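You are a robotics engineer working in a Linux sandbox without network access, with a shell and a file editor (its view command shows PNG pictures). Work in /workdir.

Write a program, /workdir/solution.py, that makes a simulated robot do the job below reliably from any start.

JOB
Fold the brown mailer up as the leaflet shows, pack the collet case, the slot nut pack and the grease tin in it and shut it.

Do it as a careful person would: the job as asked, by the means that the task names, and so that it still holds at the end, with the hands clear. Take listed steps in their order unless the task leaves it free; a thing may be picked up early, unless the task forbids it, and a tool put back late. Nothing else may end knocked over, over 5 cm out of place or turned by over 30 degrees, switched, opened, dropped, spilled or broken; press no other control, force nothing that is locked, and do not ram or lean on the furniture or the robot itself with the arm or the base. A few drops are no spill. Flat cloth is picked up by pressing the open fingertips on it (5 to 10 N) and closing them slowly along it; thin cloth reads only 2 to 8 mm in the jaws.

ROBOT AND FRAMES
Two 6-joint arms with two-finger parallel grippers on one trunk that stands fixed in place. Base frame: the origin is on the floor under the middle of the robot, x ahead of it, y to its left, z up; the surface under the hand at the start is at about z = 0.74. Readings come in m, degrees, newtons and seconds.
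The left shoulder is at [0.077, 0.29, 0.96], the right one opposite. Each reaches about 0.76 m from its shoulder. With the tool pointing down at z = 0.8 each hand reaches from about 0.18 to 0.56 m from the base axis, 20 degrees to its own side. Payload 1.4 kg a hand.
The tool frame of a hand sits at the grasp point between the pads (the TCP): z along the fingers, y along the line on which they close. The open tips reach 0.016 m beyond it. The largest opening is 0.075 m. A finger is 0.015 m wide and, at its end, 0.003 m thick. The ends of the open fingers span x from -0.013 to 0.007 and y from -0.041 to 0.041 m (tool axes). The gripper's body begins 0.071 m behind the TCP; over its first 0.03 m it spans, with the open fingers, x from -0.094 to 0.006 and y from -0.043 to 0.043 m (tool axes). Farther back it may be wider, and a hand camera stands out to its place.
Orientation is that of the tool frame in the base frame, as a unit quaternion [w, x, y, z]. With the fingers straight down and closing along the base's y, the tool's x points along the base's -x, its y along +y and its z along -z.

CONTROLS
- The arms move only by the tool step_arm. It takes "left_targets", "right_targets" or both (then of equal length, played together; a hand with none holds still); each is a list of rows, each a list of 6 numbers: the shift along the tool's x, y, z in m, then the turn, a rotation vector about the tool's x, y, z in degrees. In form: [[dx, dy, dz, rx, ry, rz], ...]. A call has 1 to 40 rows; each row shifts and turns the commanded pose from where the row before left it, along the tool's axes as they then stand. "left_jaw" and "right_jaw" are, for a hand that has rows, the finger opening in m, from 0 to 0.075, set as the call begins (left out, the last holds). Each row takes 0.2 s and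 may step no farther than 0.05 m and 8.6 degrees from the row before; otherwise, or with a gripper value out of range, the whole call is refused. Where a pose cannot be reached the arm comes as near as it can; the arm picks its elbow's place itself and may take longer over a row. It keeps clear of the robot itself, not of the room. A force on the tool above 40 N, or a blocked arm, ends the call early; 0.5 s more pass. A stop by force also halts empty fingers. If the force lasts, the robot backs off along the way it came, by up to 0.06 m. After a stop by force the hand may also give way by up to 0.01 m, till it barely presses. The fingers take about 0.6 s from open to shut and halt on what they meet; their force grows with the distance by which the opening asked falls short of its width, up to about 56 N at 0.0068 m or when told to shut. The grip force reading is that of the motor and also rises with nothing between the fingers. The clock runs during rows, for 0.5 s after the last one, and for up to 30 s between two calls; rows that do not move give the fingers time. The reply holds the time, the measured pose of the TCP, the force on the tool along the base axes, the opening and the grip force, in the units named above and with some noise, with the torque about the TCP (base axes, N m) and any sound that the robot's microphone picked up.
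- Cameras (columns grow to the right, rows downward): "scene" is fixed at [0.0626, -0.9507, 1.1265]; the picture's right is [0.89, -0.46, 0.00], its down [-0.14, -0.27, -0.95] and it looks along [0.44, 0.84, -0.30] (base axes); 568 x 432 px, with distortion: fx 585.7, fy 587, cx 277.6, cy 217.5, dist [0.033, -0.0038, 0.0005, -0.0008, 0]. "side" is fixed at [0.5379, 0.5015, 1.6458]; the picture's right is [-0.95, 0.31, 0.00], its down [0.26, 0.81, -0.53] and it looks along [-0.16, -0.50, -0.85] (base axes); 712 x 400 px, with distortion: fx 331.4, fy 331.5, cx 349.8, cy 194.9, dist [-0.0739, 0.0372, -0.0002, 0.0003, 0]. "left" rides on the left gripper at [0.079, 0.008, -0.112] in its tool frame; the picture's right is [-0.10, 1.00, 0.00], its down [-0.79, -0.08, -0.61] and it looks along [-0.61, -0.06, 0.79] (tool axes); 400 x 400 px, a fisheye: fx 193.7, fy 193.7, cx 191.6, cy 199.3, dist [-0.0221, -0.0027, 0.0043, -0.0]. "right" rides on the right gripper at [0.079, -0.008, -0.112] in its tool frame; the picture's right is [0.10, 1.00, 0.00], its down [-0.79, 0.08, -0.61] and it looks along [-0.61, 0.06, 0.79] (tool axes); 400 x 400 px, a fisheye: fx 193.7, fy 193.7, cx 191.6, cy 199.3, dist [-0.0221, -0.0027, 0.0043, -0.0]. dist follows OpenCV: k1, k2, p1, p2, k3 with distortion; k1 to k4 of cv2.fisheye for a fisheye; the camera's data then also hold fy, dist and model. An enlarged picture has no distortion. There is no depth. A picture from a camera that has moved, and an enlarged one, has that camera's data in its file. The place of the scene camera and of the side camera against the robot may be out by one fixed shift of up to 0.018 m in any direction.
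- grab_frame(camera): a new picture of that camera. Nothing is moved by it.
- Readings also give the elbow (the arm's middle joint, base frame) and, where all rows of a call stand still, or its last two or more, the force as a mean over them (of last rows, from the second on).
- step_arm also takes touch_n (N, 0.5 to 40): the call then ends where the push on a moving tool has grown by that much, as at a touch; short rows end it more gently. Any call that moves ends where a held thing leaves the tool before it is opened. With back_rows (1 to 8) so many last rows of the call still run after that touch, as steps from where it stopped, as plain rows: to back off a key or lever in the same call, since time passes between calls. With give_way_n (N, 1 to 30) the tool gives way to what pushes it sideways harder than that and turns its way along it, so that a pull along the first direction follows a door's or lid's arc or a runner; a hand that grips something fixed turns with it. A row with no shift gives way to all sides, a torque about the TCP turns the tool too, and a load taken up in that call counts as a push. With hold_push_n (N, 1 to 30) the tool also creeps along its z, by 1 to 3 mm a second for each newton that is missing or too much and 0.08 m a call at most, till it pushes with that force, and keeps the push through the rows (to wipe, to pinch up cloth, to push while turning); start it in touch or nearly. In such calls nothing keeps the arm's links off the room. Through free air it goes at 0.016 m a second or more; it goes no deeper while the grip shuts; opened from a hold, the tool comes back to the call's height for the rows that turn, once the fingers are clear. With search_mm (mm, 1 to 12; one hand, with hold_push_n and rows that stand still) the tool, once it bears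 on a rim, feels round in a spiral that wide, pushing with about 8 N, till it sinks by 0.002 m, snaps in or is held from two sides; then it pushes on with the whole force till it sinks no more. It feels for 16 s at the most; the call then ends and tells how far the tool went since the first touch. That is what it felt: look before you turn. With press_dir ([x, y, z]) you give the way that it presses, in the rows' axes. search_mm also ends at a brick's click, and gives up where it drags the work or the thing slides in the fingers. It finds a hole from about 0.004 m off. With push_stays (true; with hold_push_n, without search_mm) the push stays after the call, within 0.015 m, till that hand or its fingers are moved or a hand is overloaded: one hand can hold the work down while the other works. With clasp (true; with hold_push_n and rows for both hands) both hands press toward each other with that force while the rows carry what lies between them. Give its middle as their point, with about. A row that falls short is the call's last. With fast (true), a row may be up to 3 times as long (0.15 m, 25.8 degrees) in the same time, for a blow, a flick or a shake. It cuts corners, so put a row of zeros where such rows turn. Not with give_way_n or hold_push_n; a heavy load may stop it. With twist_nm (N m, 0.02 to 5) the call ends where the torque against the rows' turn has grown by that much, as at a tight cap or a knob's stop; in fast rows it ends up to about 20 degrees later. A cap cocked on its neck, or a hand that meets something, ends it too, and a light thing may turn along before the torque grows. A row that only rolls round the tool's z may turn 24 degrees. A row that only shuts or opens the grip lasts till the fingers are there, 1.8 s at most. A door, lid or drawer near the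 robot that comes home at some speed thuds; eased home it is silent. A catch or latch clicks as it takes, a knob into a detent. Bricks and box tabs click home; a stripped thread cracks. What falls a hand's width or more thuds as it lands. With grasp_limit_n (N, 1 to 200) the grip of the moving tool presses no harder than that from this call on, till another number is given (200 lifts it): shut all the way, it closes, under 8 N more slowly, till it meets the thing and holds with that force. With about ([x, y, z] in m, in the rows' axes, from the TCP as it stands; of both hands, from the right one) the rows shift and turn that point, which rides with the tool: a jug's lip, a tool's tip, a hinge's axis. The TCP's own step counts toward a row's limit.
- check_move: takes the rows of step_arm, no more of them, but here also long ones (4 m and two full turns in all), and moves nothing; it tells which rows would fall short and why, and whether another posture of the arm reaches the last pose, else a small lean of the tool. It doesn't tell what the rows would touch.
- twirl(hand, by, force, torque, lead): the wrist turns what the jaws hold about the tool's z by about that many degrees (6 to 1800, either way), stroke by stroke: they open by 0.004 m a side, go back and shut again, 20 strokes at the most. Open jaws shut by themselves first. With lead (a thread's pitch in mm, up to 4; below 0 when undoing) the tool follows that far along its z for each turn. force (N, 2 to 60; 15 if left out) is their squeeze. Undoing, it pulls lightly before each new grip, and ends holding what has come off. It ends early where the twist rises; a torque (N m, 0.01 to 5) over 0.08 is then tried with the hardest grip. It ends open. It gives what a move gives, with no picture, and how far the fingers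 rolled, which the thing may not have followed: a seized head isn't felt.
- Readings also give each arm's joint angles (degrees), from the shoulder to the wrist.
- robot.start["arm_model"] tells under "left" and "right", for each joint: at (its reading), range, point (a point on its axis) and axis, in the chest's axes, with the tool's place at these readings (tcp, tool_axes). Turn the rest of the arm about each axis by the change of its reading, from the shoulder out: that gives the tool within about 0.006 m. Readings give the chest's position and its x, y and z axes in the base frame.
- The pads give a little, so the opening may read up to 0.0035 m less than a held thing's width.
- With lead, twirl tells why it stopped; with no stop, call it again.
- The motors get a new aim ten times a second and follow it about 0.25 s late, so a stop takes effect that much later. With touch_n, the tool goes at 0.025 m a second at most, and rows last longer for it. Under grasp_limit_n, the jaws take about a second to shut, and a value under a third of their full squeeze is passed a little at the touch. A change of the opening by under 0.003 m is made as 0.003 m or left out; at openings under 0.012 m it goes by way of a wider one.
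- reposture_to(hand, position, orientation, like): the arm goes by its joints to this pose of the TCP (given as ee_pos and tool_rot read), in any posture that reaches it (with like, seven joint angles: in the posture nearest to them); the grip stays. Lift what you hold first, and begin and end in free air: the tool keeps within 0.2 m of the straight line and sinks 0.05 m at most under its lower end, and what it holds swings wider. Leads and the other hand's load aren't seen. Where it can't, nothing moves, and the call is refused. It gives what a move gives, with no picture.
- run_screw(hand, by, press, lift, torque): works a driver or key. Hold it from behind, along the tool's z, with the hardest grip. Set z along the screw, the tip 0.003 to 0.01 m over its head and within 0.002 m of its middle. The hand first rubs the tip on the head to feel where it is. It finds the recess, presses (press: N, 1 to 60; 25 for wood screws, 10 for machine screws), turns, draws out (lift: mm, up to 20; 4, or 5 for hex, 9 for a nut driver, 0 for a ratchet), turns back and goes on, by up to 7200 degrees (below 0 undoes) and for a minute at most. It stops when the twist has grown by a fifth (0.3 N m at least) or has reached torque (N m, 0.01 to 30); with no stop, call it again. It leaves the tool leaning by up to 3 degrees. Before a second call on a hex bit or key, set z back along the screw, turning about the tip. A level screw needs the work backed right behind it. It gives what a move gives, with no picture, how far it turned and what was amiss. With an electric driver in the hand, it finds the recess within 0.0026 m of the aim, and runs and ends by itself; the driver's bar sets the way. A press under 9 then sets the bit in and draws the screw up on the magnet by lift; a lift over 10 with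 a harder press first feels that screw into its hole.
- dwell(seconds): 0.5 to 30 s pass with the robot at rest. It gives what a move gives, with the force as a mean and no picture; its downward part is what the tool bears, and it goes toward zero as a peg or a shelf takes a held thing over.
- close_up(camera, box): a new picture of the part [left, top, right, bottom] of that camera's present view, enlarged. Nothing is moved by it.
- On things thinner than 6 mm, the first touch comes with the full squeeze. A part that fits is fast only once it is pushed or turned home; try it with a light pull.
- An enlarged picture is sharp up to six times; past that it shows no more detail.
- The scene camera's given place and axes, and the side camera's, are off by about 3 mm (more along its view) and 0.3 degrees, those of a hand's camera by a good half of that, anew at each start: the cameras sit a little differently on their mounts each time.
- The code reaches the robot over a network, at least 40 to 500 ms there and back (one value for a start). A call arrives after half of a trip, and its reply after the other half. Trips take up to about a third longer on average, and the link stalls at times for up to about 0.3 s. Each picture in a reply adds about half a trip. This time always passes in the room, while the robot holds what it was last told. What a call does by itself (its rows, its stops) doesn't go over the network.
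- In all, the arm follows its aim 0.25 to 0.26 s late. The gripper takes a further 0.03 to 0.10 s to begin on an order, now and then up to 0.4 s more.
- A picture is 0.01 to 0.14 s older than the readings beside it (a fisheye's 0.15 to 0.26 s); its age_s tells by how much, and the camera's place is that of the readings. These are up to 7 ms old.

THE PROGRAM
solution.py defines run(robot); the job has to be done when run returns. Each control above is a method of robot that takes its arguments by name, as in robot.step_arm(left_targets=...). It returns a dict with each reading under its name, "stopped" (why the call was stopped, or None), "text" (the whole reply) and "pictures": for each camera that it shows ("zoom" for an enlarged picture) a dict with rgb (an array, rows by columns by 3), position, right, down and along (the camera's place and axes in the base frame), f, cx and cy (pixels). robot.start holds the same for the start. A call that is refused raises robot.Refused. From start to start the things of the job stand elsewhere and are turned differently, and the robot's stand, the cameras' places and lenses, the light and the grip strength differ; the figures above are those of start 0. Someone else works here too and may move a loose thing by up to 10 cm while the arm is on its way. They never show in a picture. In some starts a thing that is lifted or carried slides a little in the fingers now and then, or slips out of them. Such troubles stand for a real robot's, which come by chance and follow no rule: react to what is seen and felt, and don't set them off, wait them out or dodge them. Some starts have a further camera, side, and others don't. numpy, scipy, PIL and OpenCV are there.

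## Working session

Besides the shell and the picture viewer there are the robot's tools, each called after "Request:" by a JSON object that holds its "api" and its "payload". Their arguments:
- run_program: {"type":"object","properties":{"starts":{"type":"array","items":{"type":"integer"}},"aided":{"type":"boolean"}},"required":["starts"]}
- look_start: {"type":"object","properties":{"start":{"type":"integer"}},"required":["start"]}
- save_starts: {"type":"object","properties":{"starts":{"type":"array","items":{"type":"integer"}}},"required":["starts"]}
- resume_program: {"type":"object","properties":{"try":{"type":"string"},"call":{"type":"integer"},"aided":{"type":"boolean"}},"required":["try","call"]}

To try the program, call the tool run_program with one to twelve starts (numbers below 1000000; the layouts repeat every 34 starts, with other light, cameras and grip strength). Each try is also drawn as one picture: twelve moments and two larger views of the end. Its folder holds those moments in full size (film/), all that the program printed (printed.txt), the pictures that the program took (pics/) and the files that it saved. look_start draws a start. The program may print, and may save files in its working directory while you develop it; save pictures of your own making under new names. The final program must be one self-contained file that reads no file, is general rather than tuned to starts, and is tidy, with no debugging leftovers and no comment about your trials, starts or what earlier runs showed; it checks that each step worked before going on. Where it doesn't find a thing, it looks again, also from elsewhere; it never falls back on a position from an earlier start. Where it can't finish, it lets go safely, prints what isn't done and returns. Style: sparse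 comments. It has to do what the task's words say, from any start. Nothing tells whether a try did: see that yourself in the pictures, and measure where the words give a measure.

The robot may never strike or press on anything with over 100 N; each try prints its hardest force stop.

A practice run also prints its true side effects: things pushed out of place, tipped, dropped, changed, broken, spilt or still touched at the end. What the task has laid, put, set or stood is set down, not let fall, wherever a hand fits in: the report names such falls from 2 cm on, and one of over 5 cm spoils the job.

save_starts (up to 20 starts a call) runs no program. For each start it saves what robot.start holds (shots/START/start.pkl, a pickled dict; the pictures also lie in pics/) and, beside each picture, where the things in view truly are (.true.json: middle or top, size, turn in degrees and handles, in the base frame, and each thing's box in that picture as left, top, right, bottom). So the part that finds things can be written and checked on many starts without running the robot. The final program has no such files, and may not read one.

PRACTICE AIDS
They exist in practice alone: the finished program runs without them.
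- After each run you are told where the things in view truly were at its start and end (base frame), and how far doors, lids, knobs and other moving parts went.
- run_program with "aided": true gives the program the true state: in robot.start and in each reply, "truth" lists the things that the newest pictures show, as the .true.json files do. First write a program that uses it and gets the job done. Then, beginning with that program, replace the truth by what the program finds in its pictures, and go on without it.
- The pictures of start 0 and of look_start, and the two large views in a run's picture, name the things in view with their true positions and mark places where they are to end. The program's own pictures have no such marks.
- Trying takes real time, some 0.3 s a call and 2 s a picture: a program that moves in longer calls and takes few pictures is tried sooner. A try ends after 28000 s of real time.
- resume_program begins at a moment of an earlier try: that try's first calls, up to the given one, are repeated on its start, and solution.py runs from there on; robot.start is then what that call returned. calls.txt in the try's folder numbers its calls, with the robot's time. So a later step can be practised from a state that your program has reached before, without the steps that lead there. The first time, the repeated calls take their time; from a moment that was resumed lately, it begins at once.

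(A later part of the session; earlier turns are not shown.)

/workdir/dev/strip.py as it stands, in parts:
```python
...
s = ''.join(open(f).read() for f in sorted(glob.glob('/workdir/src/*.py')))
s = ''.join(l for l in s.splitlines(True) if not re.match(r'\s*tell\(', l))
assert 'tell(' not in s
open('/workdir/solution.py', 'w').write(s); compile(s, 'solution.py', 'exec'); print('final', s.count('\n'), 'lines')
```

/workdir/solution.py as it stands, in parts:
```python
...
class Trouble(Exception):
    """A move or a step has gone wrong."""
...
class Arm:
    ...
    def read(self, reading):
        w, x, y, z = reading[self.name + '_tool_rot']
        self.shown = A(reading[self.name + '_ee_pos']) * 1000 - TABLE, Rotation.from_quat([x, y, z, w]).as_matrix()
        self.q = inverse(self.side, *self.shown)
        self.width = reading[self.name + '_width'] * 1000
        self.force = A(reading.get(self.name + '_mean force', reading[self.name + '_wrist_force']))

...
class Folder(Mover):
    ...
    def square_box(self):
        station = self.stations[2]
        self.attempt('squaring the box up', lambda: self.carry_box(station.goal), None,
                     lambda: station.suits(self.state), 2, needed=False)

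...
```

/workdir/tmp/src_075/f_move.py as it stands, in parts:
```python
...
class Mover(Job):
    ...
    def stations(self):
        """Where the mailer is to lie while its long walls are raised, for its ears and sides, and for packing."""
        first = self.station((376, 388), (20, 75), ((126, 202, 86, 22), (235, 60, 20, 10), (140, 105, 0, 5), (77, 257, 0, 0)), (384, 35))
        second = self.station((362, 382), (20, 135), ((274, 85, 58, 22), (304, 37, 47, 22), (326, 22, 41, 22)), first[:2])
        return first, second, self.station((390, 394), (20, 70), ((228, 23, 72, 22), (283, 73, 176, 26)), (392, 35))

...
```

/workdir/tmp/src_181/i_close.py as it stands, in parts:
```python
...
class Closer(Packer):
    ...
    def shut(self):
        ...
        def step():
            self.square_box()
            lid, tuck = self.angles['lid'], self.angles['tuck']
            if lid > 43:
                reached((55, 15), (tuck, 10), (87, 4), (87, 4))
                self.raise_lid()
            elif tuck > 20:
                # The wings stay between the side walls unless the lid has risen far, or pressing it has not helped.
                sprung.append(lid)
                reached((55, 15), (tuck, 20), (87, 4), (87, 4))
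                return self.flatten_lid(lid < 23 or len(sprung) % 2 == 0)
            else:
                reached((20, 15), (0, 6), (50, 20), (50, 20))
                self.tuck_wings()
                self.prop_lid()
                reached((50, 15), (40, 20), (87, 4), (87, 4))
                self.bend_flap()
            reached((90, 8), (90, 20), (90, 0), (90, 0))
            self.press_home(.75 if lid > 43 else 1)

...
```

```bash
cd /workdir; for s in 624 631 626 633 568 623; do echo "== $s"; sed -n '/== saved p/,$p' runs/181_start$s/log.txt | cut -c1-170 | grep -v "near\|text:" | awk '/injected/{f=1} f' | head -26; done
```

```text
== 624
shutting the lid: injected unshim
[813] seen [401.9  33.2 -91.7] err [-3.1 -0.8 -0.5] wingL=77/85 topL=93/78 innerL=86/100 wingR=77/85 topR=94/79 innerR=86/100
[819] flatten (52, 2.5) at [-36  -3 118] F [ 1 -3 -4] w0.0 | 403,34 y-90.5 t14 lid=29 tuck=48 wingL=79 wingR=79
[821] flatten (70, 4) at [-36 -16  84] F [ 0 -4 -3] w0.0 | 404,34 y-90.5 t10 lid=66 wingL=88 wingR=88
[823] flatten (88, 8) at [-39 -28  56] F [ 1 -2 -7] w0.0 | 392,38 y-86.3 t0 lid=86 tuck=43
[826] flat | 392,38 y-85.7 t0 lid=68
[830] seen [389.4  36.5 -86. ] err [-2.6 -1.5 -0.3] topL=93/78 innerL=86/100 beR=90/85 topR=94/79 innerR=86/100
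[836] raised at [-31 -66  84] F [0 0 2] w0.0 | 392,38 y-85.7 t0 lid=49 tuck=42
[838] off at [-131  -63   71] F [-1  1  1] w0.0 | 392,38 y-86.0 t0 lid=51
[844] bent at [-38 -28  84] F [ 2  5 -1] w0.0 | 404,34 y-93.1 t0 back=89 lid=59 tuck=103
[847] bent at [-37 -51  95] F [-1 -1  0] w0.0 | 404,34 y-92.5 t0 tuck=58
[855] 51 88 at [-41 -50  89] F [ 0  1 -1] w0.0 | 404,34 y-93.1 t0 lid=61 tuck=60
[857] 52 106 at [-41 -42  83] F [1 3 0] w0.0 | 404,34 y-93.1 t0 back=90 tuck=77
[859] 53 122 at [-40 -34  80] F [2 5 0] w0.0 | 404,34 y-93.1 t0 tuck=94
[861] 61 120 at [-34 -23  84] F [ 1  1 -1] w0.0 | 402,33 y-91.8 t0 back=92 lid=77 tuck=58
[863] 68 112 at [-35 -29  72] F [-1  0 -1] w0.0 | 402,33 y-91.8 t0 lid=83
[865] 72 105 at [-36 -34  64] F [ 0  0 -2] w0.0 | 402,33 y-91.8 t0 lid=85 tuck=54
[867] off at [23 10 55] F [ 0 -2 -5] w0.0 | 402,33 y-91.8 t0 
[869] (80, 13) at [23 12 54] F [  0  -2 -11] w0.0 | 401,33 y-92.4 t0 tuck=50
[871] (90, 16) at [21 13 52] F [  1   0 -18] w0.0 | 401,33 y-92.4 t0 tuck=43
[873] (90, 26) at [19 10 46] F [  0   1 -27] w0.0 | 401,33 y-92.4 t0 front=91 lid=86 tuck=39
[876] off | 402,33 y-91.8 t0 lid=68 tuck=46
[880] seen [398.1  32.3 -92.4] err [-3.9 -0.7 -0.2] topL=93/78 innerL=86/100 beR=90/83 topR=93/79 innerR=86/100
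[886] raised at [-31 -66  80] F [ 0 -1  1] w0.0 | 402,33 y-92.5 t0 lid=50
[888] off at [-131  -63   69] F [-1  0  0] w0.0 | 402,33 y-92.1 t0 
[894] bent at [-37 -30  82] F [ 1  5 -2] w0.0 | 404,32 y-93.7 t0 back=88 lid=55 tuck=119
== 631
shutting the lid: injected 53 122
[778] seen [394.5  33.3 -89.2] err [-3.5  0.3 -0.2] wingL=86/90 topL=94/80 innerL=86/99 wingR=86/90 topR=94/80 innerR=86/99
[784] flatten (52, 2.5) at [-36 -17 109] F [ 0 -3 -1] w0.0 | 398,33 y-88.8 t0 lid=50 tuck=69
[786] flatten (70, 4) at [-36 -31  83] F [ 0 -3 -2] w0.0 | 398,33 y-88.8 t0 lid=70
[788] flatten (88, 8) at [-36 -36  59] F [ 1 -1 -8] w0.0 | 398,33 y-88.8 t0 lid=85 tuck=52
[791] flat | 398,34 y-88.8 t0 front=91 lid=68 tuck=54
[795] seen [394.3  33.5 -89.2] err [-3.7 -0.5 -0.1] topL=94/80 innerL=86/99 beR=90/85 topR=94/80 innerR=86/99
[801] raised at [-32 -63  80] F [0 0 3] w0.0 | 399,32 y-90.0 t0 back=90 lid=50 tuck=52
[803] off at [-132  -61   68] F [-1  1 -1] w0.0 | 399,32 y-90.0 t0 
[809] bent at [-43 -28  84] F [ 1  4 -1] w0.0 | 399,33 y-90.0 t0 tuck=125
[812] bent at [-39 -51  98] F [1 0 0] w0.0 | 400,33 y-90.5 t0 tuck=81
[820] 51 88 at [-40 -52  91] F [ 1  1 -2] w0.0 | 400,33 y-90.0 t0 lid=56
[822] 52 106 at [-39 -41  86] F [ 0  4 -2] w0.0 | 400,33 y-90.0 t0 tuck=102
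[824] 53 122 at [-39 -31  84] F [0 6 0] w0.0 | 400,33 y-90.0 t0 tuck=124
[826] 61 120 at [-39 -33  74] F [0 2 0] w0.0 | 400,33 y-90.0 t0 lid=62
[828] 68 112 at [-38 -39  63] F [ 0  2 -1] w0.0 | 400,33 y-90.0 t0 lid=68 tuck=119
[830] 72 105 at [-39 -43  54] F [0 2 0] w0.0 | 400,33 y-90.0 t0 back=91 lid=72 tuck=111
[832] off at [27 23 61] F [-1 -5 -6] w0.0 | 400,33 y-90.0 t0 tuck=102
[834] (80, 13) at [25 23 54] F [-2 -2 -8] w0.0 | 400,32 y-90.0 t0 front=89 lid=84 tuck=95
[836] (90, 16) at [25 24 50] F [  0   0 -18] w0.0 | 400,32 y-90.0 t0 lid=91 tuck=88 wingL=89
[838] (90, 26) at [22 21 45] F [  0   1 -26] w0.0 | 400,32 y-90.0 t0 
[841] off | 400,33 y-90.0 t0 
[845] seen [395.6  33.1 -90.3] err [-4.4  0.1 -0. ] lid=91/83 beL=90/85 topL=93/79 innerL=86/100 beR=90/82 topR=94/80 innerR=86/100
== saved z at call 845 t=1048
== 626
shutting the lid: injected 68 112
[812] seen [386.3  27.3 -86.1] err [-3.7  6.3  1.5] topL=94/80 innerL=86/99 topR=94/80 innerR=86/99
[818] raised at [-33 -56  98] F [ 1 -1  1] w0.0 | 390,21 y-87.6 t0 lid=36 tuck=64 wingL=84 wingR=85
[820] off at [-133  -56   65] F [-1  1  1] w0.0 | 391,21 y-87.9 t0 lid=49 wingL=87 wingR=88
[826] bent at [-41 -20  90] F [1 0 0] w0.0 | 391,21 y-88.2 t0 lid=29 tuck=77 wingL=78 wingR=79
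[829] bent at [-38 -52  96] F [ 0 -1  2] w0.0 | 391,21 y-88.2 t0 
[837] 51 88 at [-44 -49  89] F [ 0 -1 -1] w0.0 | 388,21 y-86.9 t0 back=90
[839] 52 106 at [-41 -34  91] F [0 1 1] w0.0 | 386,21 y-86.5 t0 
[841] 53 122 at [-43 -26  86] F [2 2 0] w0.0 | 381,20 y-85.1 t0 lid=26 tuck=87 wingL=76 wingR=76
[843] 61 120 at [-39 -22  81] F [ 0  1 -1] w0.0 | 381,20 y-85.1 t0 wingR=52
[845] 68 112 at [-36 -28  73] F [0 0 0] w0.0 | 381,20 y-85.1 t0 tuck=76 wingL=73
[847] 72 105 at [-36 -35  63] F [ 0  1 -1] w0.0 | 370,16 y-83.9 t0 wingL=71
[849] off at [23 26 60] F [ 0 -3 -5] w0.0 | 370,16 y-83.9 t0 back=91 wingL=67
[851] (80, 13) at [19 30 50] F [ 0 -3 -6] w0.0 | 370,16 y-83.9 t0 wingL=57
[853] (90, 16) at [19 32 49] F [  2   0 -17] w0.0 | 370,16 y-83.9 t0 wingL=54
[855] (90, 26) at [16 30 44] F [  3   1 -25] w0.0 | 370,16 y-83.9 t0 
[858] off | 351,13 y-88.2 t0 wingL=49 wingR=49
[862] seen [ 403.9   44.8 -121.8] err [-4.1  7.8  1.9] wingL=49/90 topL=94/80 innerL=86/99 wingR=49/90 topR=94/80
[870] clasped at [-94   1  12] F [ 5 -1  1] w0.0 | 409,37 y-123.5 t0 back=89 lid=28
[870] clasped at [-96   4  18] F [7 0 0] w0.0 | 409,37 y-123.5 t0 
[874] carried | 393,27 y-95.8 t0 
[878] seen [389.6  32.8 -94.2] err [-3.4  5.8  1.6] wingL=49/90 topL=94/80 innerL=86/99 wingR=49/90 topR=94/80 innerR=86/99
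[884] flatten (52, 2.5) at [-32  -3 120] F [ 2 -3 -3] w0.0 | 391,27 y-95.5 t13 lid=30 wingL=46 wingR=46
[886] flatten (70, 4) at [-29  11 101] F [ 0 -5 -6] w0.0 | 391,27 y-95.5 t12 back=91 wingL=41 wingR=41
[888] flatten (88, 8) at [-34  11  70] F [ 0 -5 -6] w0.0 | 370,31 y-87.5 t0 lid=31 wingL=37 wingR=37
[891] flat | 339,31 y-78.9 t0 wingL=36 wingR=36
== 633
shutting the lid: injected bent82
[712] seen [393.1  27.4 -89.4] err [-5.9  5.4  1.5] wingL=52/86 topL=94/81 innerL=86/99 wingR=52/85 topR=94/80 innerR=85/99
[718] flatten (52, 2.5) at [-34  -3 120] F [ 1 -4 -5] w0.0 | 396,22 y-90.5 t14 lid=28 tuck=46 wingL=50 wingR=50
[720] flatten (70, 4) at [-28   9 100] F [ 1 -5 -6] w0.0 | 395,22 y-90.5 t18 wingL=46 wingR=46
[722] flatten (88, 8) at [-41 -11  56] F [-1 -4 -3] w0.0 | 346,23 y-78.3 t0 wingL=44
[725] flat | 328,21 y-71.5 t0 wingR=44
[729] seen [322.9  25.  -70.4] err [-5.1  4.   1.6] wingL=44/86 topL=94/81 wingR=44/86 topR=94/80 innerR=86/99
squaring the box up: a pose is out of reach
[754] seen [322.3  25.8 -70.3] err [-5.7  4.8  1.7] wingL=44/86 topL=94/81 wingR=44/86 topR=94/80 innerR=86/99
squaring the box up: a pose is out of reach
[776] seen [322.6  26.3 -70.2] err [-5.4  5.3  1.8] wingL=44/86 topL=94/81 wingR=44/85 topR=94/80 innerR=86/99
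shutting the lid: a pose is out of reach
[798] seen [322.8  24.9 -70.4] err [-5.2  3.9  1.6] tuck=45/40 wingL=44/87 topL=94/81 beR=90/86 wingR=44/84 topR=94/80 innerR=86/99
squaring the box up: a pose is out of reach
[823] seen [322.8  25.3 -70.3] err [-5.2  4.3  1.7] tuck=45/40 wingL=44/87 topL=94/81 beR=90/84 wingR=44/84 topR=94/80 innerR=86/99
squaring the box up: a pose is out of reach
too many stops
== 568
shutting the lid: injected lift
[925] seen [395.3  27.4 -85.5] err [-3.7  3.4  0.5] wingL=76/86 topL=94/80 innerL=86/99 wingR=76/85 topR=94/80 innerR=86/99
[931] clasped at [-95   4  18] F [ 7  2 -2] w0.0 | 399,24 y-86.0 t0 
[931] clasped at [-96   1  16] F [ 5  1 -1] w0.0 | 399,24 y-86.0 t0 
[935] carried | 395,27 y-89.1 t0 wingL=52 wingR=52
[939] seen [395.1  32.1 -86.1] err [-3.9  3.1  0.5] wingL=52/85 topL=94/80 innerL=86/99 wingR=52/85 topR=94/80 innerR=86/99
[945] flatten (52, 2.5) at [-32  -4 119] F [ 1 -5 -5] w0.0 | 396,29 y-86.5 t14 lid=28 wingL=49 wingR=49
[947] flatten (70, 4) at [-27   8 100] F [ 0 -7 -8] w0.0 | 395,29 y-86.5 t18 wingL=45 wingR=45
[949] flatten (88, 8) at [-44 -13  53] F [ 0 -3 -2] w0.0 | 344,28 y-70.6 t0 wingL=44
[952] flat | 330,24 y-66.0 t0 wingR=44
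[956] seen [326.9  26.6 -65.3] err [-3.1  2.6  0.2] wingL=44/86 topL=94/80 wingR=44/86 topR=94/80 innerR=86/99
squaring the box up: a pose is out of reach
[978] seen [326.6  26.8 -65.2] err [-3.4  2.8  0.3] wingL=44/86 topL=94/80 wingR=44/86 topR=94/80 innerR=86/99
squaring the box up: a pose is out of reach
[1000] seen [326.4  28.  -65.1] err [-3.6  4.   0.4] wingL=44/86 topL=94/80 wingR=44/85 topR=94/80 innerR=86/99
shutting the lid: a pose is out of reach
[1024] seen [326.6  28.1 -65.3] err [-3.4  4.1  0.2] wingL=44/87 topL=94/80 wingR=44/85 topR=94/80 innerR=86/99
squaring the box up: a pose is out of reach
[1049] seen [326.8  27.4 -65.2] err [-3.2  3.4  0.3] wingL=44/87 topL=94/80 wingR=44/84 topR=94/80 innerR=86/99
squaring the box up: a pose is out of reach
[1071] seen [327.   28.2 -65.1] err [-3.   4.2  0.4] wingL=44/87 topL=94/80 beR=90/86 wingR=44/84 topR=94/80 innerR=86/99
[1077] flatten (52, 2.5) at [-42 -22 107] F [ 0 -1  0] w0.0 | 306,27 y-61.5 t35 tuck=52
[1079] flatten (70, 4) at [-47 -33  81] F [  5  -5 -12] w0.0 | 305,27 y-60.5 t34 lid=30 wingL=42 wingR=41
[1081] flatten (88, 8) at [-47 -34  74] F [ 13   1 -29] w0.0 | 304,26 y-60.5 t33 lid=32 tuck=50 wingL=36 wingR=36
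[1084] flat | 366,-40 y-77.0 t0 
[1088] fit 0.989 | 366,-40 y-77.0 t0 
== 623
shutting the lid: injected 51 88
[856] seen [406.4  26.3 -86.4] err [ 4.4 -2.7 -0.4] wingL=81/90 topL=94/80 innerL=86/99 feR=90/84 wingR=81/90 topR=94/79 innerR=86/100
[862] clasped at [-95   3  16] F [ 5  0 -2] w0.0 | 402,29 y-86.0 t0 lid=31 wingR=81
[862] clasped at [-96   3  17] F [ 5  2 -2] w0.0 | 402,29 y-86.0 t0 
[866] carried | 391,35 y-89.7 t0 wingL=81
[870] seen [397.3  31.7 -90.2] err [ 6.3 -3.3 -0.5] wingL=81/90 topL=94/80 innerL=86/99 feR=90/83 wingR=81/90 topR=94/79 innerR=86/100
[876] flatten (52, 2.5) at [-35 -14 106] F [ 0 -3 -1] w0.0 | 390,35 y-89.5 t8 lid=47 tuck=43 wingL=87 wingR=87
[878] flatten (70, 4) at [-35 -18  82] F [ 0 -3 -2] w0.0 | 391,35 y-89.5 t4 lid=67
[880] flatten (88, 8) at [-37 -22  56] F [-1 -3 -6] w0.0 | 391,35 y-89.5 t0 lid=86 tuck=38 wingL=89 wingR=89
[883] flat | 390,36 y-90.0 t0 lid=68
[887] seen [396.5  31.9 -89.8] err [ 6.5 -4.1 -0.1] topL=94/80 innerL=86/99 topR=94/79 innerR=86/100
[893] raised at [-32 -67  85] F [0 0 3] w0.0 | 390,36 y-89.4 t0 lid=50
[895] off at [-132  -67   71] F [-1  0  1] w0.0 | 390,36 y-89.4 t0 
[901] bent at [-36 -25  87] F [ 0  4 -2] w0.0 | 411,25 y-102.3 t0 back=88 lid=63 tuck=72
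[904] bent at [-36 -52  97] F [ 0 -2  1] w0.0 | 411,25 y-102.0 t0 tuck=45
[912] 51 88 at [-41 -48  90] F [-1  1 -1] w0.0 | 411,25 y-102.3 t0 back=90 lid=65
[914] 52 106 at [-36 -31  93] F [0 0 0] w0.0 | 411,25 y-102.3 t0 
[916] 53 122 at [-34 -15  99] F [ 1  0 -1] w0.0 | 409,25 y-101.7 t0 lid=76
[918] 61 120 at [-33 -18  87] F [ 1  0 -1] w0.0 | 408,24 y-101.5 t0 back=92 lid=84
[920] 68 112 at [-33 -25  75] F [0 0 0] w0.0 | 408,24 y-101.5 t0 lid=86
[922] 72 105 at [-34 -31  65] F [0 0 0] w0.0 | 408,24 y-101.5 t0 tuck=41
[924] off at [19  4 55] F [-1 -2 -5] w0.0 | 408,24 y-101.5 t0 tuck=40
[926] (80, 13) at [18  6 53] F [  1  -1 -12] w0.0 | 408,24 y-101.5 t0 tuck=34
[928] (90, 16) at [16  7 52] F [  0   2 -19] w0.0 | 408,24 y-101.5 t0 tuck=29
[930] (90, 26) at [15  4 47] F [  2   1 -28] w0.0 | 408,25 y-101.5 t0 lid=87 tuck=23
[933] off | 409,25 y-101.1 t0 front=91 lid=71 tuck=34
```

```bash
cd /workdir; cp tmp/src_180/i_close.py src/i_close.py; python3 - <<'E'
p='src/i_close.py'; s=open(p).read()
old="""            self.square_box()
"""
new="""            self.square_box()
            off = self.state[:3] - self.stations[2].goal
            if off[0] < -35 or (abs(off) > (55, 55, 20)).any():
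                raise Trouble('the box is too far out of place to be pressed on')
"""
assert s.count(old)==1
open(p,'w').write(s.replace(old,new))
E
sed -n '/def shut/,$p' src/i_close.py; cat dev/strip.py; python3 dev/strip.py; diff tmp/final_175.py solution.py; wc solution.py; awk 'length>130' solution.py | wc -l; python3 -m pyflakes solution.py 2>&1 | head
```

```text
    def shut(self):
        def reached(*angles):
            expected.update(zip(('lid', 'tuck', 'wingL', 'wingR'), angles))

        def step():
            again = self.angles['lid'] > 35
            self.square_box()
            off = self.state[:3] - self.stations[2].goal
            if off[0] < -35 or (abs(off) > (55, 55, 20)).any():
                raise Trouble('the box is too far out of place to be pressed on')
            if again:
                reached((55, 15), (self.angles['tuck'], 10), (87, 4), (87, 4))
                self.raise_lid()
            else:
                reached((20, 15), (0, 6), (50, 20), (50, 20))
                self.tuck_wings()
                reached((50, 15), (40, 20), (87, 4), (87, 4))
                self.bend_flap()
            reached((90, 8), (90, 20), (90, 0), (90, 0))
            self.press_home(.75 if again else 1)

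        expected = {}
        self.attempt('shutting the lid', step, expected, lambda: self.stand(78, 'lid') and self.stand(65, 'tuck'), 4)
        if len(self.locked) < 2:
            raise Trouble('a side wall is no longer locked')
import glob, re
s = ''.join(open(f).read() for f in sorted(glob.glob('/workdir/src/*.py')))
s = ''.join(l for l in s.splitlines(True) if not re.match(r'\s*tell\(', l))
assert 'tell(' not in s
open('/workdir/solution.py', 'w').write(s); compile(s, 'solution.py', 'exec'); print('final', s.count('\n'), 'lines')
final 2045 lines
1530a1531
>         self.shift(R, UP * 45, rest=0)
1534d1534
<         self.shift(R, UP * 45, rest=0)
2004a2005,2007
>             off = self.state[:3] - self.stations[2].goal
>             if off[0] < -35 or (abs(off) > (55, 55, 20)).any():
>                 raise Trouble('the box is too far out of place to be pressed on')
2013,2014d2015
<             reached((60, 20), (50, 20), (87, 4), (87, 4))
<             self.press_home(.75 if again else 1)
2015a2017
>             self.press_home(.75 if again else 1)
  2045  13104 101915 solution.py
0
python3.13: No module named pyflakes
```

Request:
{"api": "run_program", "payload": {"starts": [648,649,650,651,652,653,654,655,656,657,658,659]}}

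```text
start 648: the program ran to its end; ended at 1010 s after 919 calls; force stops 0; side effects: none; picture: runs/182_start648/film.png
truly, at the start (base frame, m): brown mailer middle [0.283, -0.072, 0.741], turned -112.0 degrees; collet case middle [0.224, -0.449, 0.75], turned -112.0 degrees; brown mailer inside top [0.287, -0.074, 0.743], turned -112.0 degrees; slot nut pack middle [0.312, -0.319, 0.751], turned -54.0 degrees; grease tin middle [0.291, 0.329, 0.749], turned 121.0 degrees; brown mailer front wall middle [0.209, -0.042, 0.741], turned to 0.0 degrees (shut 90.0, open 0.0); brown mailer left outer wall middle [0.328, 0.039, 0.741], turned to -0.0 degrees (shut 90.0, open 0.0); brown mailer right inner wall middle [0.217, -0.238, 0.741], turned to 0.0 degrees (shut 90.0, open 0.0); brown mailer left front ear middle [0.252, 0.063, 0.741], turned to -0.0 degrees (shut 90.0, open 0.0); brown mailer right wall top middle [0.227, -0.211, 0.741], turned to 0.0 degrees (shut 90.0, open 0.0); brown mailer right back ear middle [0.315, -0.207, 0.741], turned to 0.0 degrees (shut 90.0, open 0.0); brown mailer left wall top middle [0.339, 0.067, 0.741], turned to 0.0 degrees (shut 90.0, open 0.0); brown mailer right outer wall middle [0.239, -0.184, 0.741], turned to -0.0 degrees (shut 90.0, open 0.0); brown mailer back wall middle [0.358, -0.102, 0.741], turned to -0.0 degrees (shut 90.0, open 0.0); brown mailer left back ear middle [0.399, 0.004, 0.741], turned to 0.0 degrees (shut 90.0, open 0.0); brown mailer left inner wall middle [0.35, 0.094, 0.741], turned to 0.0 degrees (shut 90.0, open 0.0)
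truly, at the end (base frame, m): brown mailer middle [0.41, 0.042, 0.741], turned -88.0 degrees; collet case middle [0.405, -0.006, 0.753], turned -176.0 degrees; slot nut pack middle [0.404, 0.099, 0.754], turned 4.0 degrees; brown mailer left wall top middle [0.407, 0.132, 0.794], turned to 93.6 degrees (shut 90.0, open 0.0); leaflet middle [0.5, -0.502, 0.873], turned -87.0 degrees; brown mailer left front ear middle [0.376, 0.131, 0.767], turned to 89.5 degrees (shut 90.0, open 0.0); brown mailer left outer wall middle [0.407, 0.136, 0.768], turned to 89.5 degrees (shut 90.0, open 0.0); brown mailer left lid wing middle [0.407, 0.124, 0.773], turned to 88.7 degrees (shut 90.0, open 0.0); brown mailer left inner wall middle [0.407, 0.128, 0.768], turned to 85.6 degrees (shut 90.0, open 0.0); brown mailer right wall top middle [0.412, -0.048, 0.794], turned to 93.3 degrees (shut 90.0, open 0.0); brown mailer right outer wall middle [0.412, -0.051, 0.768], turned to 89.5 degrees (shut 90.0, open 0.0); brown mailer lid middle [0.41, 0.042, 0.792], turned to 91.1 degrees (shut 90.0, open 0.0); brown mailer right inner wall middle [0.412, -0.044, 0.768], turned to 86.0 degrees (shut 90.0, open 0.0); brown mailer right lid wing middle [0.412, -0.04, 0.773], turned to 88.7 degrees (shut 90.0, open 0.0); brown mailer front wall middle [0.355, 0.04, 0.768], turned to 89.0 degrees (shut 90.0, open 0.0); brown mailer tuck flap middle [0.358, 0.04, 0.767], turned to 88.4 degrees (shut 90.0, open 0.0)
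truly, parts that move: brown mailer front wall turns from 90 (shut) to 0 (open) degrees: 0 at the start, 0 to 139.2 on the way, 89 at the end; brown mailer left outer wall turns from 90 (shut) to 0 (open) degrees: -0 at the start, -4.6 to 90.7 on the way, 89.5 at the end; brown mailer right inner wall turns from 90 (shut) to 0 (open) degrees: 0 at the start, -0.1 to 114.8 on the way, 86 at the end; brown mailer left front ear turns from 90 (shut) to 0 (open) degrees: -0 at the start, -3.7 to 147.4 on the way, 89.5 at the end; brown mailer right wall top turns from 90 (shut) to 0 (open) degrees: 0 at the start, 0 to 94.9 on the way, 93.3 at the end; brown mailer right back ear turns from 90 (shut) to 0 (open) degrees: 0 at the start, -1.1 to 131.7 on the way, 89.5 at the end; brown mailer left wall top turns from 90 (shut) to 0 (open) degrees: 0 at the start, -0.5 to 98.6 on the way, 93.6 at the end; brown mailer right outer wall turns from 90 (shut) to 0 (open) degrees: -0 at the start, -0 to 90.5 on the way, 89.5 at the end
The mailer is folded, packed and shut.

start 649: the program ran to its end; ended at 1015 s after 808 calls; force stops 0; side effects: none; picture: runs/182_start649/film.png
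truly, at the start (base frame, m): brown mailer middle [0.487, -0.063, 0.741], turned -45.0 degrees; collet case middle [0.449, -0.235, 0.75], turned 55.0 degrees; brown mailer inside top [0.49, -0.06, 0.743], turned -45.0 degrees; slot nut pack middle [0.445, -0.448, 0.751], turned 28.0 degrees; grease tin middle [0.465, 0.199, 0.749], turned -141.0 degrees; brown mailer left inner wall middle [0.361, 0.063, 0.741], turned to 0.0 degrees (shut 90.0, open 0.0); brown mailer left wall top middle [0.381, 0.043, 0.741], turned to 0.0 degrees (shut 90.0, open 0.0); brown mailer left outer wall middle [0.402, 0.022, 0.741], turned to -0.0 degrees (shut 90.0, open 0.0); brown mailer left front ear middle [0.351, -0.039, 0.741], turned to -0.0 degrees (shut 90.0, open 0.0); brown mailer left back ear middle [0.463, 0.073, 0.741], turned to 0.0 degrees (shut 90.0, open 0.0); brown mailer front wall middle [0.43, -0.12, 0.741], turned to 0.0 degrees (shut 90.0, open 0.0); brown mailer left lid wing middle [0.529, 0.122, 0.741], turned to 0.0 degrees (shut 90.0, open 0.0); brown mailer right front ear middle [0.511, -0.2, 0.741], turned to -0.0 degrees (shut 90.0, open 0.0); brown mailer back wall middle [0.544, -0.006, 0.741], turned to -0.0 degrees (shut 90.0, open 0.0); brown mailer right outer wall middle [0.572, -0.148, 0.741], turned to -0.0 degrees (shut 90.0, open 0.0); brown mailer lid middle [0.6, 0.049, 0.741], turned to -0.0 degrees (shut 90.0, open 0.0)
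truly, at the end (base frame, m): brown mailer middle [0.399, 0.025, 0.741], turned -87.0 degrees; collet case middle [0.398, -0.025, 0.753], turned 5.0 degrees; brown mailer inside top [0.403, 0.026, 0.743], turned -87.0 degrees; slot nut pack middle [0.388, 0.08, 0.754], turned 1.0 degrees; brown mailer left wall top middle [0.394, 0.116, 0.794], turned to 93.5 degrees (shut 90.0, open 0.0); brown mailer left front ear middle [0.363, 0.114, 0.767], turned to 89.5 degrees (shut 90.0, open 0.0); brown mailer left outer wall middle [0.394, 0.119, 0.768], turned to 89.5 degrees (shut 90.0, open 0.0); brown mailer left lid wing middle [0.395, 0.108, 0.773], turned to 88.7 degrees (shut 90.0, open 0.0); brown mailer left inner wall middle [0.394, 0.112, 0.768], turned to 85.7 degrees (shut 90.0, open 0.0); brown mailer left back ear middle [0.424, 0.117, 0.766], turned to 89.5 degrees (shut 90.0, open 0.0); brown mailer right wall top middle [0.403, -0.065, 0.794], turned to 93.4 degrees (shut 90.0, open 0.0); brown mailer right front ear middle [0.372, -0.066, 0.767], turned to 89.5 degrees (shut 90.0, open 0.0); brown mailer right outer wall middle [0.403, -0.068, 0.768], turned to 89.5 degrees (shut 90.0, open 0.0); brown mailer right inner wall middle [0.403, -0.061, 0.768], turned to 85.8 degrees (shut 90.0, open 0.0); brown mailer right lid wing middle [0.403, -0.057, 0.773], turned to 88.7 degrees (shut 90.0, open 0.0); brown mailer lid middle [0.399, 0.025, 0.792], turned to 91.2 degrees (shut 90.0, open 0.0)
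truly, parts that move: brown mailer left inner wall turns from 90 (shut) to 0 (open) degrees: 0 at the start, -0.2 to 106.5 on the way, 85.7 at the end; brown mailer left wall top turns from 90 (shut) to 0 (open) degrees: 0 at the start, -0.3 to 98.7 on the way, 93.5 at the end; brown mailer left outer wall turns from 90 (shut) to 0 (open) degrees: -0 at the start, -2 to 90.5 on the way, 89.5 at the end; brown mailer left front ear turns from 90 (shut) to 0 (open) degrees: -0 at the start, -4.8 to 143.9 on the way, 89.5 at the end; brown mailer left back ear turns from 90 (shut) to 0 (open) degrees: 0 at the start, -5.5 to 137.4 on the way, 89.5 at the end; brown mailer front wall turns from 90 (shut) to 0 (open) degrees: 0 at the start, 0 to 139.4 on the way, 89.1 at the end; brown mailer left lid wing turns from 90 (shut) to 0 (open) degrees: 0 at the start, -5.2 to 91.9 on the way, 88.7 at the end; brown mailer right front ear turns from 90 (shut) to 0 (open) degrees: -0 at the start, -9.8 to 143.2 on the way, 89.5 at the end
The mailer is folded, packed and shut.

start 650: the program ran to its end; ended at 1115 s after 911 calls; force stops 0; side effects: none; picture: runs/182_start650/film.png
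truly, at the start (base frame, m): brown mailer middle [0.405, 0.03, 0.741], turned 28.0 degrees; collet case middle [0.373, -0.226, 0.75], turned 2.0 degrees; brown mailer inside top [0.403, 0.033, 0.743], turned 28.0 degrees; slot nut pack middle [0.225, -0.219, 0.751], turned 157.0 degrees; grease tin middle [0.267, 0.38, 0.749], turned -174.0 degrees; brown mailer back wall middle [0.367, 0.101, 0.741], turned to -0.0 degrees (shut 90.0, open 0.0); brown mailer lid middle [0.33, 0.17, 0.741], turned to -0.0 degrees (shut 90.0, open 0.0); brown mailer left lid wing middle [0.24, 0.124, 0.741], turned to 0.0 degrees (shut 90.0, open 0.0); brown mailer left back ear middle [0.267, 0.046, 0.741], turned to 0.0 degrees (shut 90.0, open 0.0); brown mailer tuck flap middle [0.294, 0.237, 0.741], turned to -0.0 degrees (shut 90.0, open 0.0); brown mailer left front ear middle [0.342, -0.093, 0.741], turned to -0.0 degrees (shut 90.0, open 0.0); brown mailer right lid wing middle [0.419, 0.219, 0.741], turned to 0.0 degrees (shut 90.0, open 0.0); brown mailer left outer wall middle [0.299, -0.027, 0.741], turned to -0.0 degrees (shut 90.0, open 0.0); brown mailer right back ear middle [0.468, 0.153, 0.741], turned to 0.0 degrees (shut 90.0, open 0.0); brown mailer left wall top middle [0.272, -0.041, 0.741], turned to 0.0 degrees (shut 90.0, open 0.0); brown mailer left inner wall middle [0.246, -0.054, 0.741], turned to 0.0 degrees (shut 90.0, open 0.0)
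truly, at the end (base frame, m): brown mailer middle [0.413, 0.045, 0.741], turned -91.0 degrees; collet case middle [0.41, -0.006, 0.753], turned 1.0 degrees; brown mailer inside top [0.417, 0.045, 0.743], turned -91.0 degrees; slot nut pack middle [0.407, 0.1, 0.754], turned 178.0 degrees; grease tin middle [0.396, 0.047, 0.752], turned 87.0 degrees; brown mailer left wall top middle [0.416, 0.135, 0.794], turned to 93.7 degrees (shut 90.0, open 0.0); leaflet middle [0.505, -0.482, 0.873], turned -90.0 degrees; brown mailer left front ear middle [0.385, 0.136, 0.767], turned to 89.5 degrees (shut 90.0, open 0.0); brown mailer left outer wall middle [0.416, 0.139, 0.768], turned to 89.5 degrees (shut 90.0, open 0.0); brown mailer left lid wing middle [0.415, 0.128, 0.773], turned to 88.7 degrees (shut 90.0, open 0.0); brown mailer left inner wall middle [0.415, 0.132, 0.768], turned to 85.6 degrees (shut 90.0, open 0.0); brown mailer left back ear middle [0.445, 0.135, 0.766], turned to 89.5 degrees (shut 90.0, open 0.0); brown mailer lid middle [0.414, 0.045, 0.792], turned to 91.1 degrees (shut 90.0, open 0.0); brown mailer front wall middle [0.359, 0.046, 0.768], turned to 89.1 degrees (shut 90.0, open 0.0); brown mailer tuck flap middle [0.362, 0.046, 0.767], turned to 88.4 degrees (shut 90.0, open 0.0); brown mailer right wall top middle [0.411, -0.045, 0.794], turned to 93.6 degrees (shut 90.0, open 0.0)
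truly, parts that move: brown mailer back wall turns from 90 (shut) to 0 (open) degrees: -0 at the start, -0 to 91.5 on the way, 91.4 at the end; brown mailer lid turns from 90 (shut) to 0 (open) degrees: -0 at the start, -1.6 to 91.1 on the way, 91.1 at the end; brown mailer left lid wing turns from 90 (shut) to 0 (open) degrees: 0 at the start, -6.3 to 89.3 on the way, 88.7 at the end; brown mailer left back ear turns from 90 (shut) to 0 (open) degrees: 0 at the start, -4.1 to 132.5 on the way, 89.5 at the end; brown mailer tuck flap turns from 90 (shut) to 0 (open) degrees: -0 at the start, -0 to 131.3 on the way, 88.4 at the end; brown mailer left front ear turns from 90 (shut) to 0 (open) degrees: -0 at the start, -3.6 to 144.9 on the way, 89.5 at the end; brown mailer right lid wing turns from 90 (shut) to 0 (open) degrees: 0 at the start, 0 to 91.9 on the way, 88.7 at the end; brown mailer left outer wall turns from 90 (shut) to 0 (open) degrees: -0 at the start, -4.4 to 90.7 on the way, 89.5 at the end
The mailer is folded, packed and shut.

start 651: the program ran to its end; ended at 1171 s after 894 calls; force stops 0; side effects: none; picture: runs/182_start651/film.png
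truly, at the start (base frame, m): brown mailer middle [0.312, 0.102, 0.741], turned -85.0 degrees; collet case middle [0.511, -0.063, 0.75], turned 64.0 degrees; brown mailer inside top [0.316, 0.103, 0.743], turned -85.0 degrees; slot nut pack middle [0.349, -0.186, 0.751], turned -162.0 degrees; grease tin middle [0.267, 0.401, 0.749], turned 10.0 degrees; brown mailer left back ear middle [0.381, 0.222, 0.741], turned to 0.0 degrees (shut 90.0, open 0.0); brown mailer right front ear middle [0.243, -0.018, 0.741], turned to -0.0 degrees (shut 90.0, open 0.0); brown mailer right outer wall middle [0.322, -0.017, 0.741], turned to -0.0 degrees (shut 90.0, open 0.0); brown mailer right wall top middle [0.325, -0.047, 0.741], turned to 0.0 degrees (shut 90.0, open 0.0); brown mailer left wall top middle [0.299, 0.251, 0.741], turned to 0.0 degrees (shut 90.0, open 0.0); brown mailer left outer wall middle [0.302, 0.222, 0.741], turned to -0.0 degrees (shut 90.0, open 0.0); brown mailer right inner wall middle [0.327, -0.076, 0.741], turned to 0.0 degrees (shut 90.0, open 0.0); brown mailer left inner wall middle [0.297, 0.281, 0.741], turned to 0.0 degrees (shut 90.0, open 0.0); brown mailer left lid wing middle [0.463, 0.217, 0.741], turned to 0.0 degrees (shut 90.0, open 0.0); brown mailer front wall middle [0.232, 0.095, 0.741], turned to 0.0 degrees (shut 90.0, open 0.0); brown mailer right back ear middle [0.4, -0.004, 0.741], turned to 0.0 degrees (shut 90.0, open 0.0)
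truly, at the end (base frame, m): brown mailer middle [0.408, 0.031, 0.741], turned -89.0 degrees; collet case middle [0.406, -0.023, 0.753], turned -179.0 degrees; brown mailer inside top [0.412, 0.031, 0.743], turned -89.0 degrees; slot nut pack middle [0.401, 0.084, 0.754], turned -180.0 degrees; grease tin middle [0.395, 0.03, 0.752], turned -88.0 degrees; leaflet middle [0.552, -0.366, 0.873], turned -93.0 degrees; brown mailer left wall top middle [0.407, 0.121, 0.794], turned to 93.6 degrees (shut 90.0, open 0.0); brown mailer left front ear middle [0.376, 0.12, 0.767], turned to 89.5 degrees (shut 90.0, open 0.0); brown mailer left outer wall middle [0.407, 0.124, 0.768], turned to 89.5 degrees (shut 90.0, open 0.0); brown mailer left lid wing middle [0.407, 0.113, 0.773], turned to 88.7 degrees (shut 90.0, open 0.0); brown mailer left inner wall middle [0.407, 0.117, 0.768], turned to 85.7 degrees (shut 90.0, open 0.0); brown mailer right wall top middle [0.41, -0.06, 0.794], turned to 93.4 degrees (shut 90.0, open 0.0); brown mailer right outer wall middle [0.41, -0.063, 0.768], turned to 89.5 degrees (shut 90.0, open 0.0); brown mailer right inner wall middle [0.41, -0.056, 0.768], turned to 85.9 degrees (shut 90.0, open 0.0); brown mailer right lid wing middle [0.41, -0.052, 0.773], turned to 88.7 degrees (shut 90.0, open 0.0); brown mailer lid middle [0.409, 0.031, 0.792], turned to 91.1 degrees (shut 90.0, open 0.0)
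truly, parts that move: brown mailer left back ear turns from 90 (shut) to 0 (open) degrees: 0 at the start, -3.8 to 133.1 on the way, 89.5 at the end; brown mailer right front ear turns from 90 (shut) to 0 (open) degrees: -0 at the start, -10.1 to 142.8 on the way, 89.5 at the end; brown mailer right outer wall turns from 90 (shut) to 0 (open) degrees: -0 at the start, -0.2 to 90.5 on the way, 89.5 at the end; brown mailer right wall top turns from 90 (shut) to 0 (open) degrees: 0 at the start, -0.5 to 95 on the way, 93.4 at the end; brown mailer left wall top turns from 90 (shut) to 0 (open) degrees: 0 at the start, -0.5 to 98.8 on the way, 93.6 at the end; brown mailer left outer wall turns from 90 (shut) to 0 (open) degrees: -0 at the start, -2.4 to 90.7 on the way, 89.5 at the end; brown mailer right inner wall turns from 90 (shut) to 0 (open) degrees: 0 at the start, -0.4 to 109.5 on the way, 85.9 at the end; brown mailer left inner wall turns from 90 (shut) to 0 (open) degrees: 0 at the start, -0.4 to 102.6 on the way, 85.7 at the end
picking up the collet case: it has moved
The mailer is folded, packed and shut.

start 652: the program ran to its end; ended at 1051 s after 885 calls; force stops 0; side effects: none; picture: runs/182_start652/film.png
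truly, at the start (base frame, m): brown mailer middle [0.261, -0.083, 0.741], turned -70.0 degrees; collet case middle [0.414, -0.29, 0.75], turned -52.0 degrees; brown mailer inside top [0.265, -0.081, 0.743], turned -70.0 degrees; slot nut pack middle [0.319, -0.429, 0.751], turned -125.0 degrees; grease tin middle [0.32, 0.252, 0.749], turned -158.0 degrees; brown mailer left back ear middle [0.296, 0.051, 0.741], turned to 0.0 degrees (shut 90.0, open 0.0); brown mailer left outer wall middle [0.22, 0.03, 0.741], turned to -0.0 degrees (shut 90.0, open 0.0); brown mailer left wall top middle [0.209, 0.058, 0.741], turned to 0.0 degrees (shut 90.0, open 0.0); brown mailer back wall middle [0.337, -0.055, 0.741], turned to -0.0 degrees (shut 90.0, open 0.0); brown mailer right inner wall middle [0.322, -0.251, 0.741], turned to 0.0 degrees (shut 90.0, open 0.0); brown mailer left inner wall middle [0.199, 0.086, 0.741], turned to 0.0 degrees (shut 90.0, open 0.0); brown mailer left lid wing middle [0.377, 0.067, 0.741], turned to 0.0 degrees (shut 90.0, open 0.0); brown mailer right wall top middle [0.312, -0.224, 0.741], turned to 0.0 degrees (shut 90.0, open 0.0); brown mailer left front ear middle [0.147, -0.003, 0.741], turned to -0.0 degrees (shut 90.0, open 0.0); brown mailer lid middle [0.411, -0.028, 0.741], turned to -0.0 degrees (shut 90.0, open 0.0); brown mailer right outer wall middle [0.302, -0.195, 0.741], turned to -0.0 degrees (shut 90.0, open 0.0)
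truly, at the end (base frame, m): brown mailer middle [0.394, 0.021, 0.741], turned -93.0 degrees; collet case middle [0.388, -0.032, 0.753], turned -1.0 degrees; slot nut pack middle [0.382, 0.075, 0.754], turned 174.0 degrees; grease tin middle [0.381, 0.023, 0.752], turned -108.0 degrees; brown mailer left wall top middle [0.399, 0.112, 0.794], turned to 93.6 degrees (shut 90.0, open 0.0); brown mailer left outer wall middle [0.399, 0.115, 0.768], turned to 89.5 degrees (shut 90.0, open 0.0); brown mailer left lid wing middle [0.398, 0.104, 0.773], turned to 88.8 degrees (shut 90.0, open 0.0); brown mailer left inner wall middle [0.398, 0.108, 0.768], turned to 85.7 degrees (shut 90.0, open 0.0); brown mailer left back ear middle [0.428, 0.11, 0.766], turned to 89.5 degrees (shut 90.0, open 0.0); brown mailer right wall top middle [0.39, -0.069, 0.794], turned to 93.6 degrees (shut 90.0, open 0.0); brown mailer right front ear middle [0.359, -0.067, 0.767], turned to 89.5 degrees (shut 90.0, open 0.0); door lever middle [0.556, 0.561, 1.021], turned to -0.0 degrees (shut 0.0, open 40.0); brown mailer right outer wall middle [0.39, -0.072, 0.768], turned to 89.5 degrees (shut 90.0, open 0.0); brown mailer right inner wall middle [0.39, -0.065, 0.768], turned to 85.7 degrees (shut 90.0, open 0.0); brown mailer right lid wing middle [0.391, -0.061, 0.773], turned to 88.7 degrees (shut 90.0, open 0.0); leaflet middle [0.526, -0.573, 0.873], turned -87.0 degrees
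truly, parts that move: brown mailer left back ear turns from 90 (shut) to 0 (open) degrees: 0 at the start, -3.9 to 133.4 on the way, 89.5 at the end; brown mailer left outer wall turns from 90 (shut) to 0 (open) degrees: -0 at the start, -3.3 to 90.7 on the way, 89.5 at the end; brown mailer left wall top turns from 90 (shut) to 0 (open) degrees: 0 at the start, -0.2 to 98.6 on the way, 93.6 at the end; brown mailer back wall turns from 90 (shut) to 0 (open) degrees: -0 at the start, -0 to 91.5 on the way, 91.4 at the end; brown mailer right inner wall turns from 90 (shut) to 0 (open) degrees: 0 at the start, 0 to 113.6 on the way, 85.7 at the end; brown mailer left inner wall turns from 90 (shut) to 0 (open) degrees: 0 at the start, -0.1 to 103.3 on the way, 85.7 at the end; brown mailer left lid wing turns from 90 (shut) to 0 (open) degrees: 0 at the start, -5.9 to 93.4 on the way, 88.8 at the end; brown mailer right wall top turns from 90 (shut) to 0 (open) degrees: 0 at the start, 0 to 95 on the way, 93.6 at the end
The mailer is folded, packed and shut.

start 653: the program ran to its end; ended at 1193 s after 896 calls; force stops 0; side effects: none; picture: runs/182_start653/film.png
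truly, at the start (base frame, m): brown mailer middle [0.259, 0.145, 0.741], turned -93.0 degrees; collet case middle [0.298, -0.142, 0.75], turned 0.0 degrees; brown mailer inside top [0.263, 0.145, 0.743], turned -93.0 degrees; slot nut pack middle [0.473, -0.068, 0.751], turned -118.0 degrees; grease tin middle [0.419, 0.348, 0.749], turned -87.0 degrees; brown mailer right wall top middle [0.251, -0.004, 0.741], turned to 0.0 degrees (shut 90.0, open 0.0); brown mailer right inner wall middle [0.25, -0.034, 0.741], turned to 0.0 degrees (shut 90.0, open 0.0); brown mailer right outer wall middle [0.253, 0.025, 0.741], turned to -0.0 degrees (shut 90.0, open 0.0); brown mailer right back ear middle [0.332, 0.028, 0.741], turned to 0.0 degrees (shut 90.0, open 0.0); brown mailer right front ear middle [0.174, 0.036, 0.741], turned to -0.0 degrees (shut 90.0, open 0.0); brown mailer left back ear middle [0.344, 0.254, 0.741], turned to 0.0 degrees (shut 90.0, open 0.0); brown mailer left wall top middle [0.267, 0.295, 0.741], turned to 0.0 degrees (shut 90.0, open 0.0); brown mailer left inner wall middle [0.268, 0.324, 0.741], turned to 0.0 degrees (shut 90.0, open 0.0); brown mailer left outer wall middle [0.265, 0.265, 0.741], turned to -0.0 degrees (shut 90.0, open 0.0); brown mailer right lid wing middle [0.414, 0.036, 0.741], turned to 0.0 degrees (shut 90.0, open 0.0); brown mailer left lid wing middle [0.425, 0.238, 0.741], turned to 0.0 degrees (shut 90.0, open 0.0)
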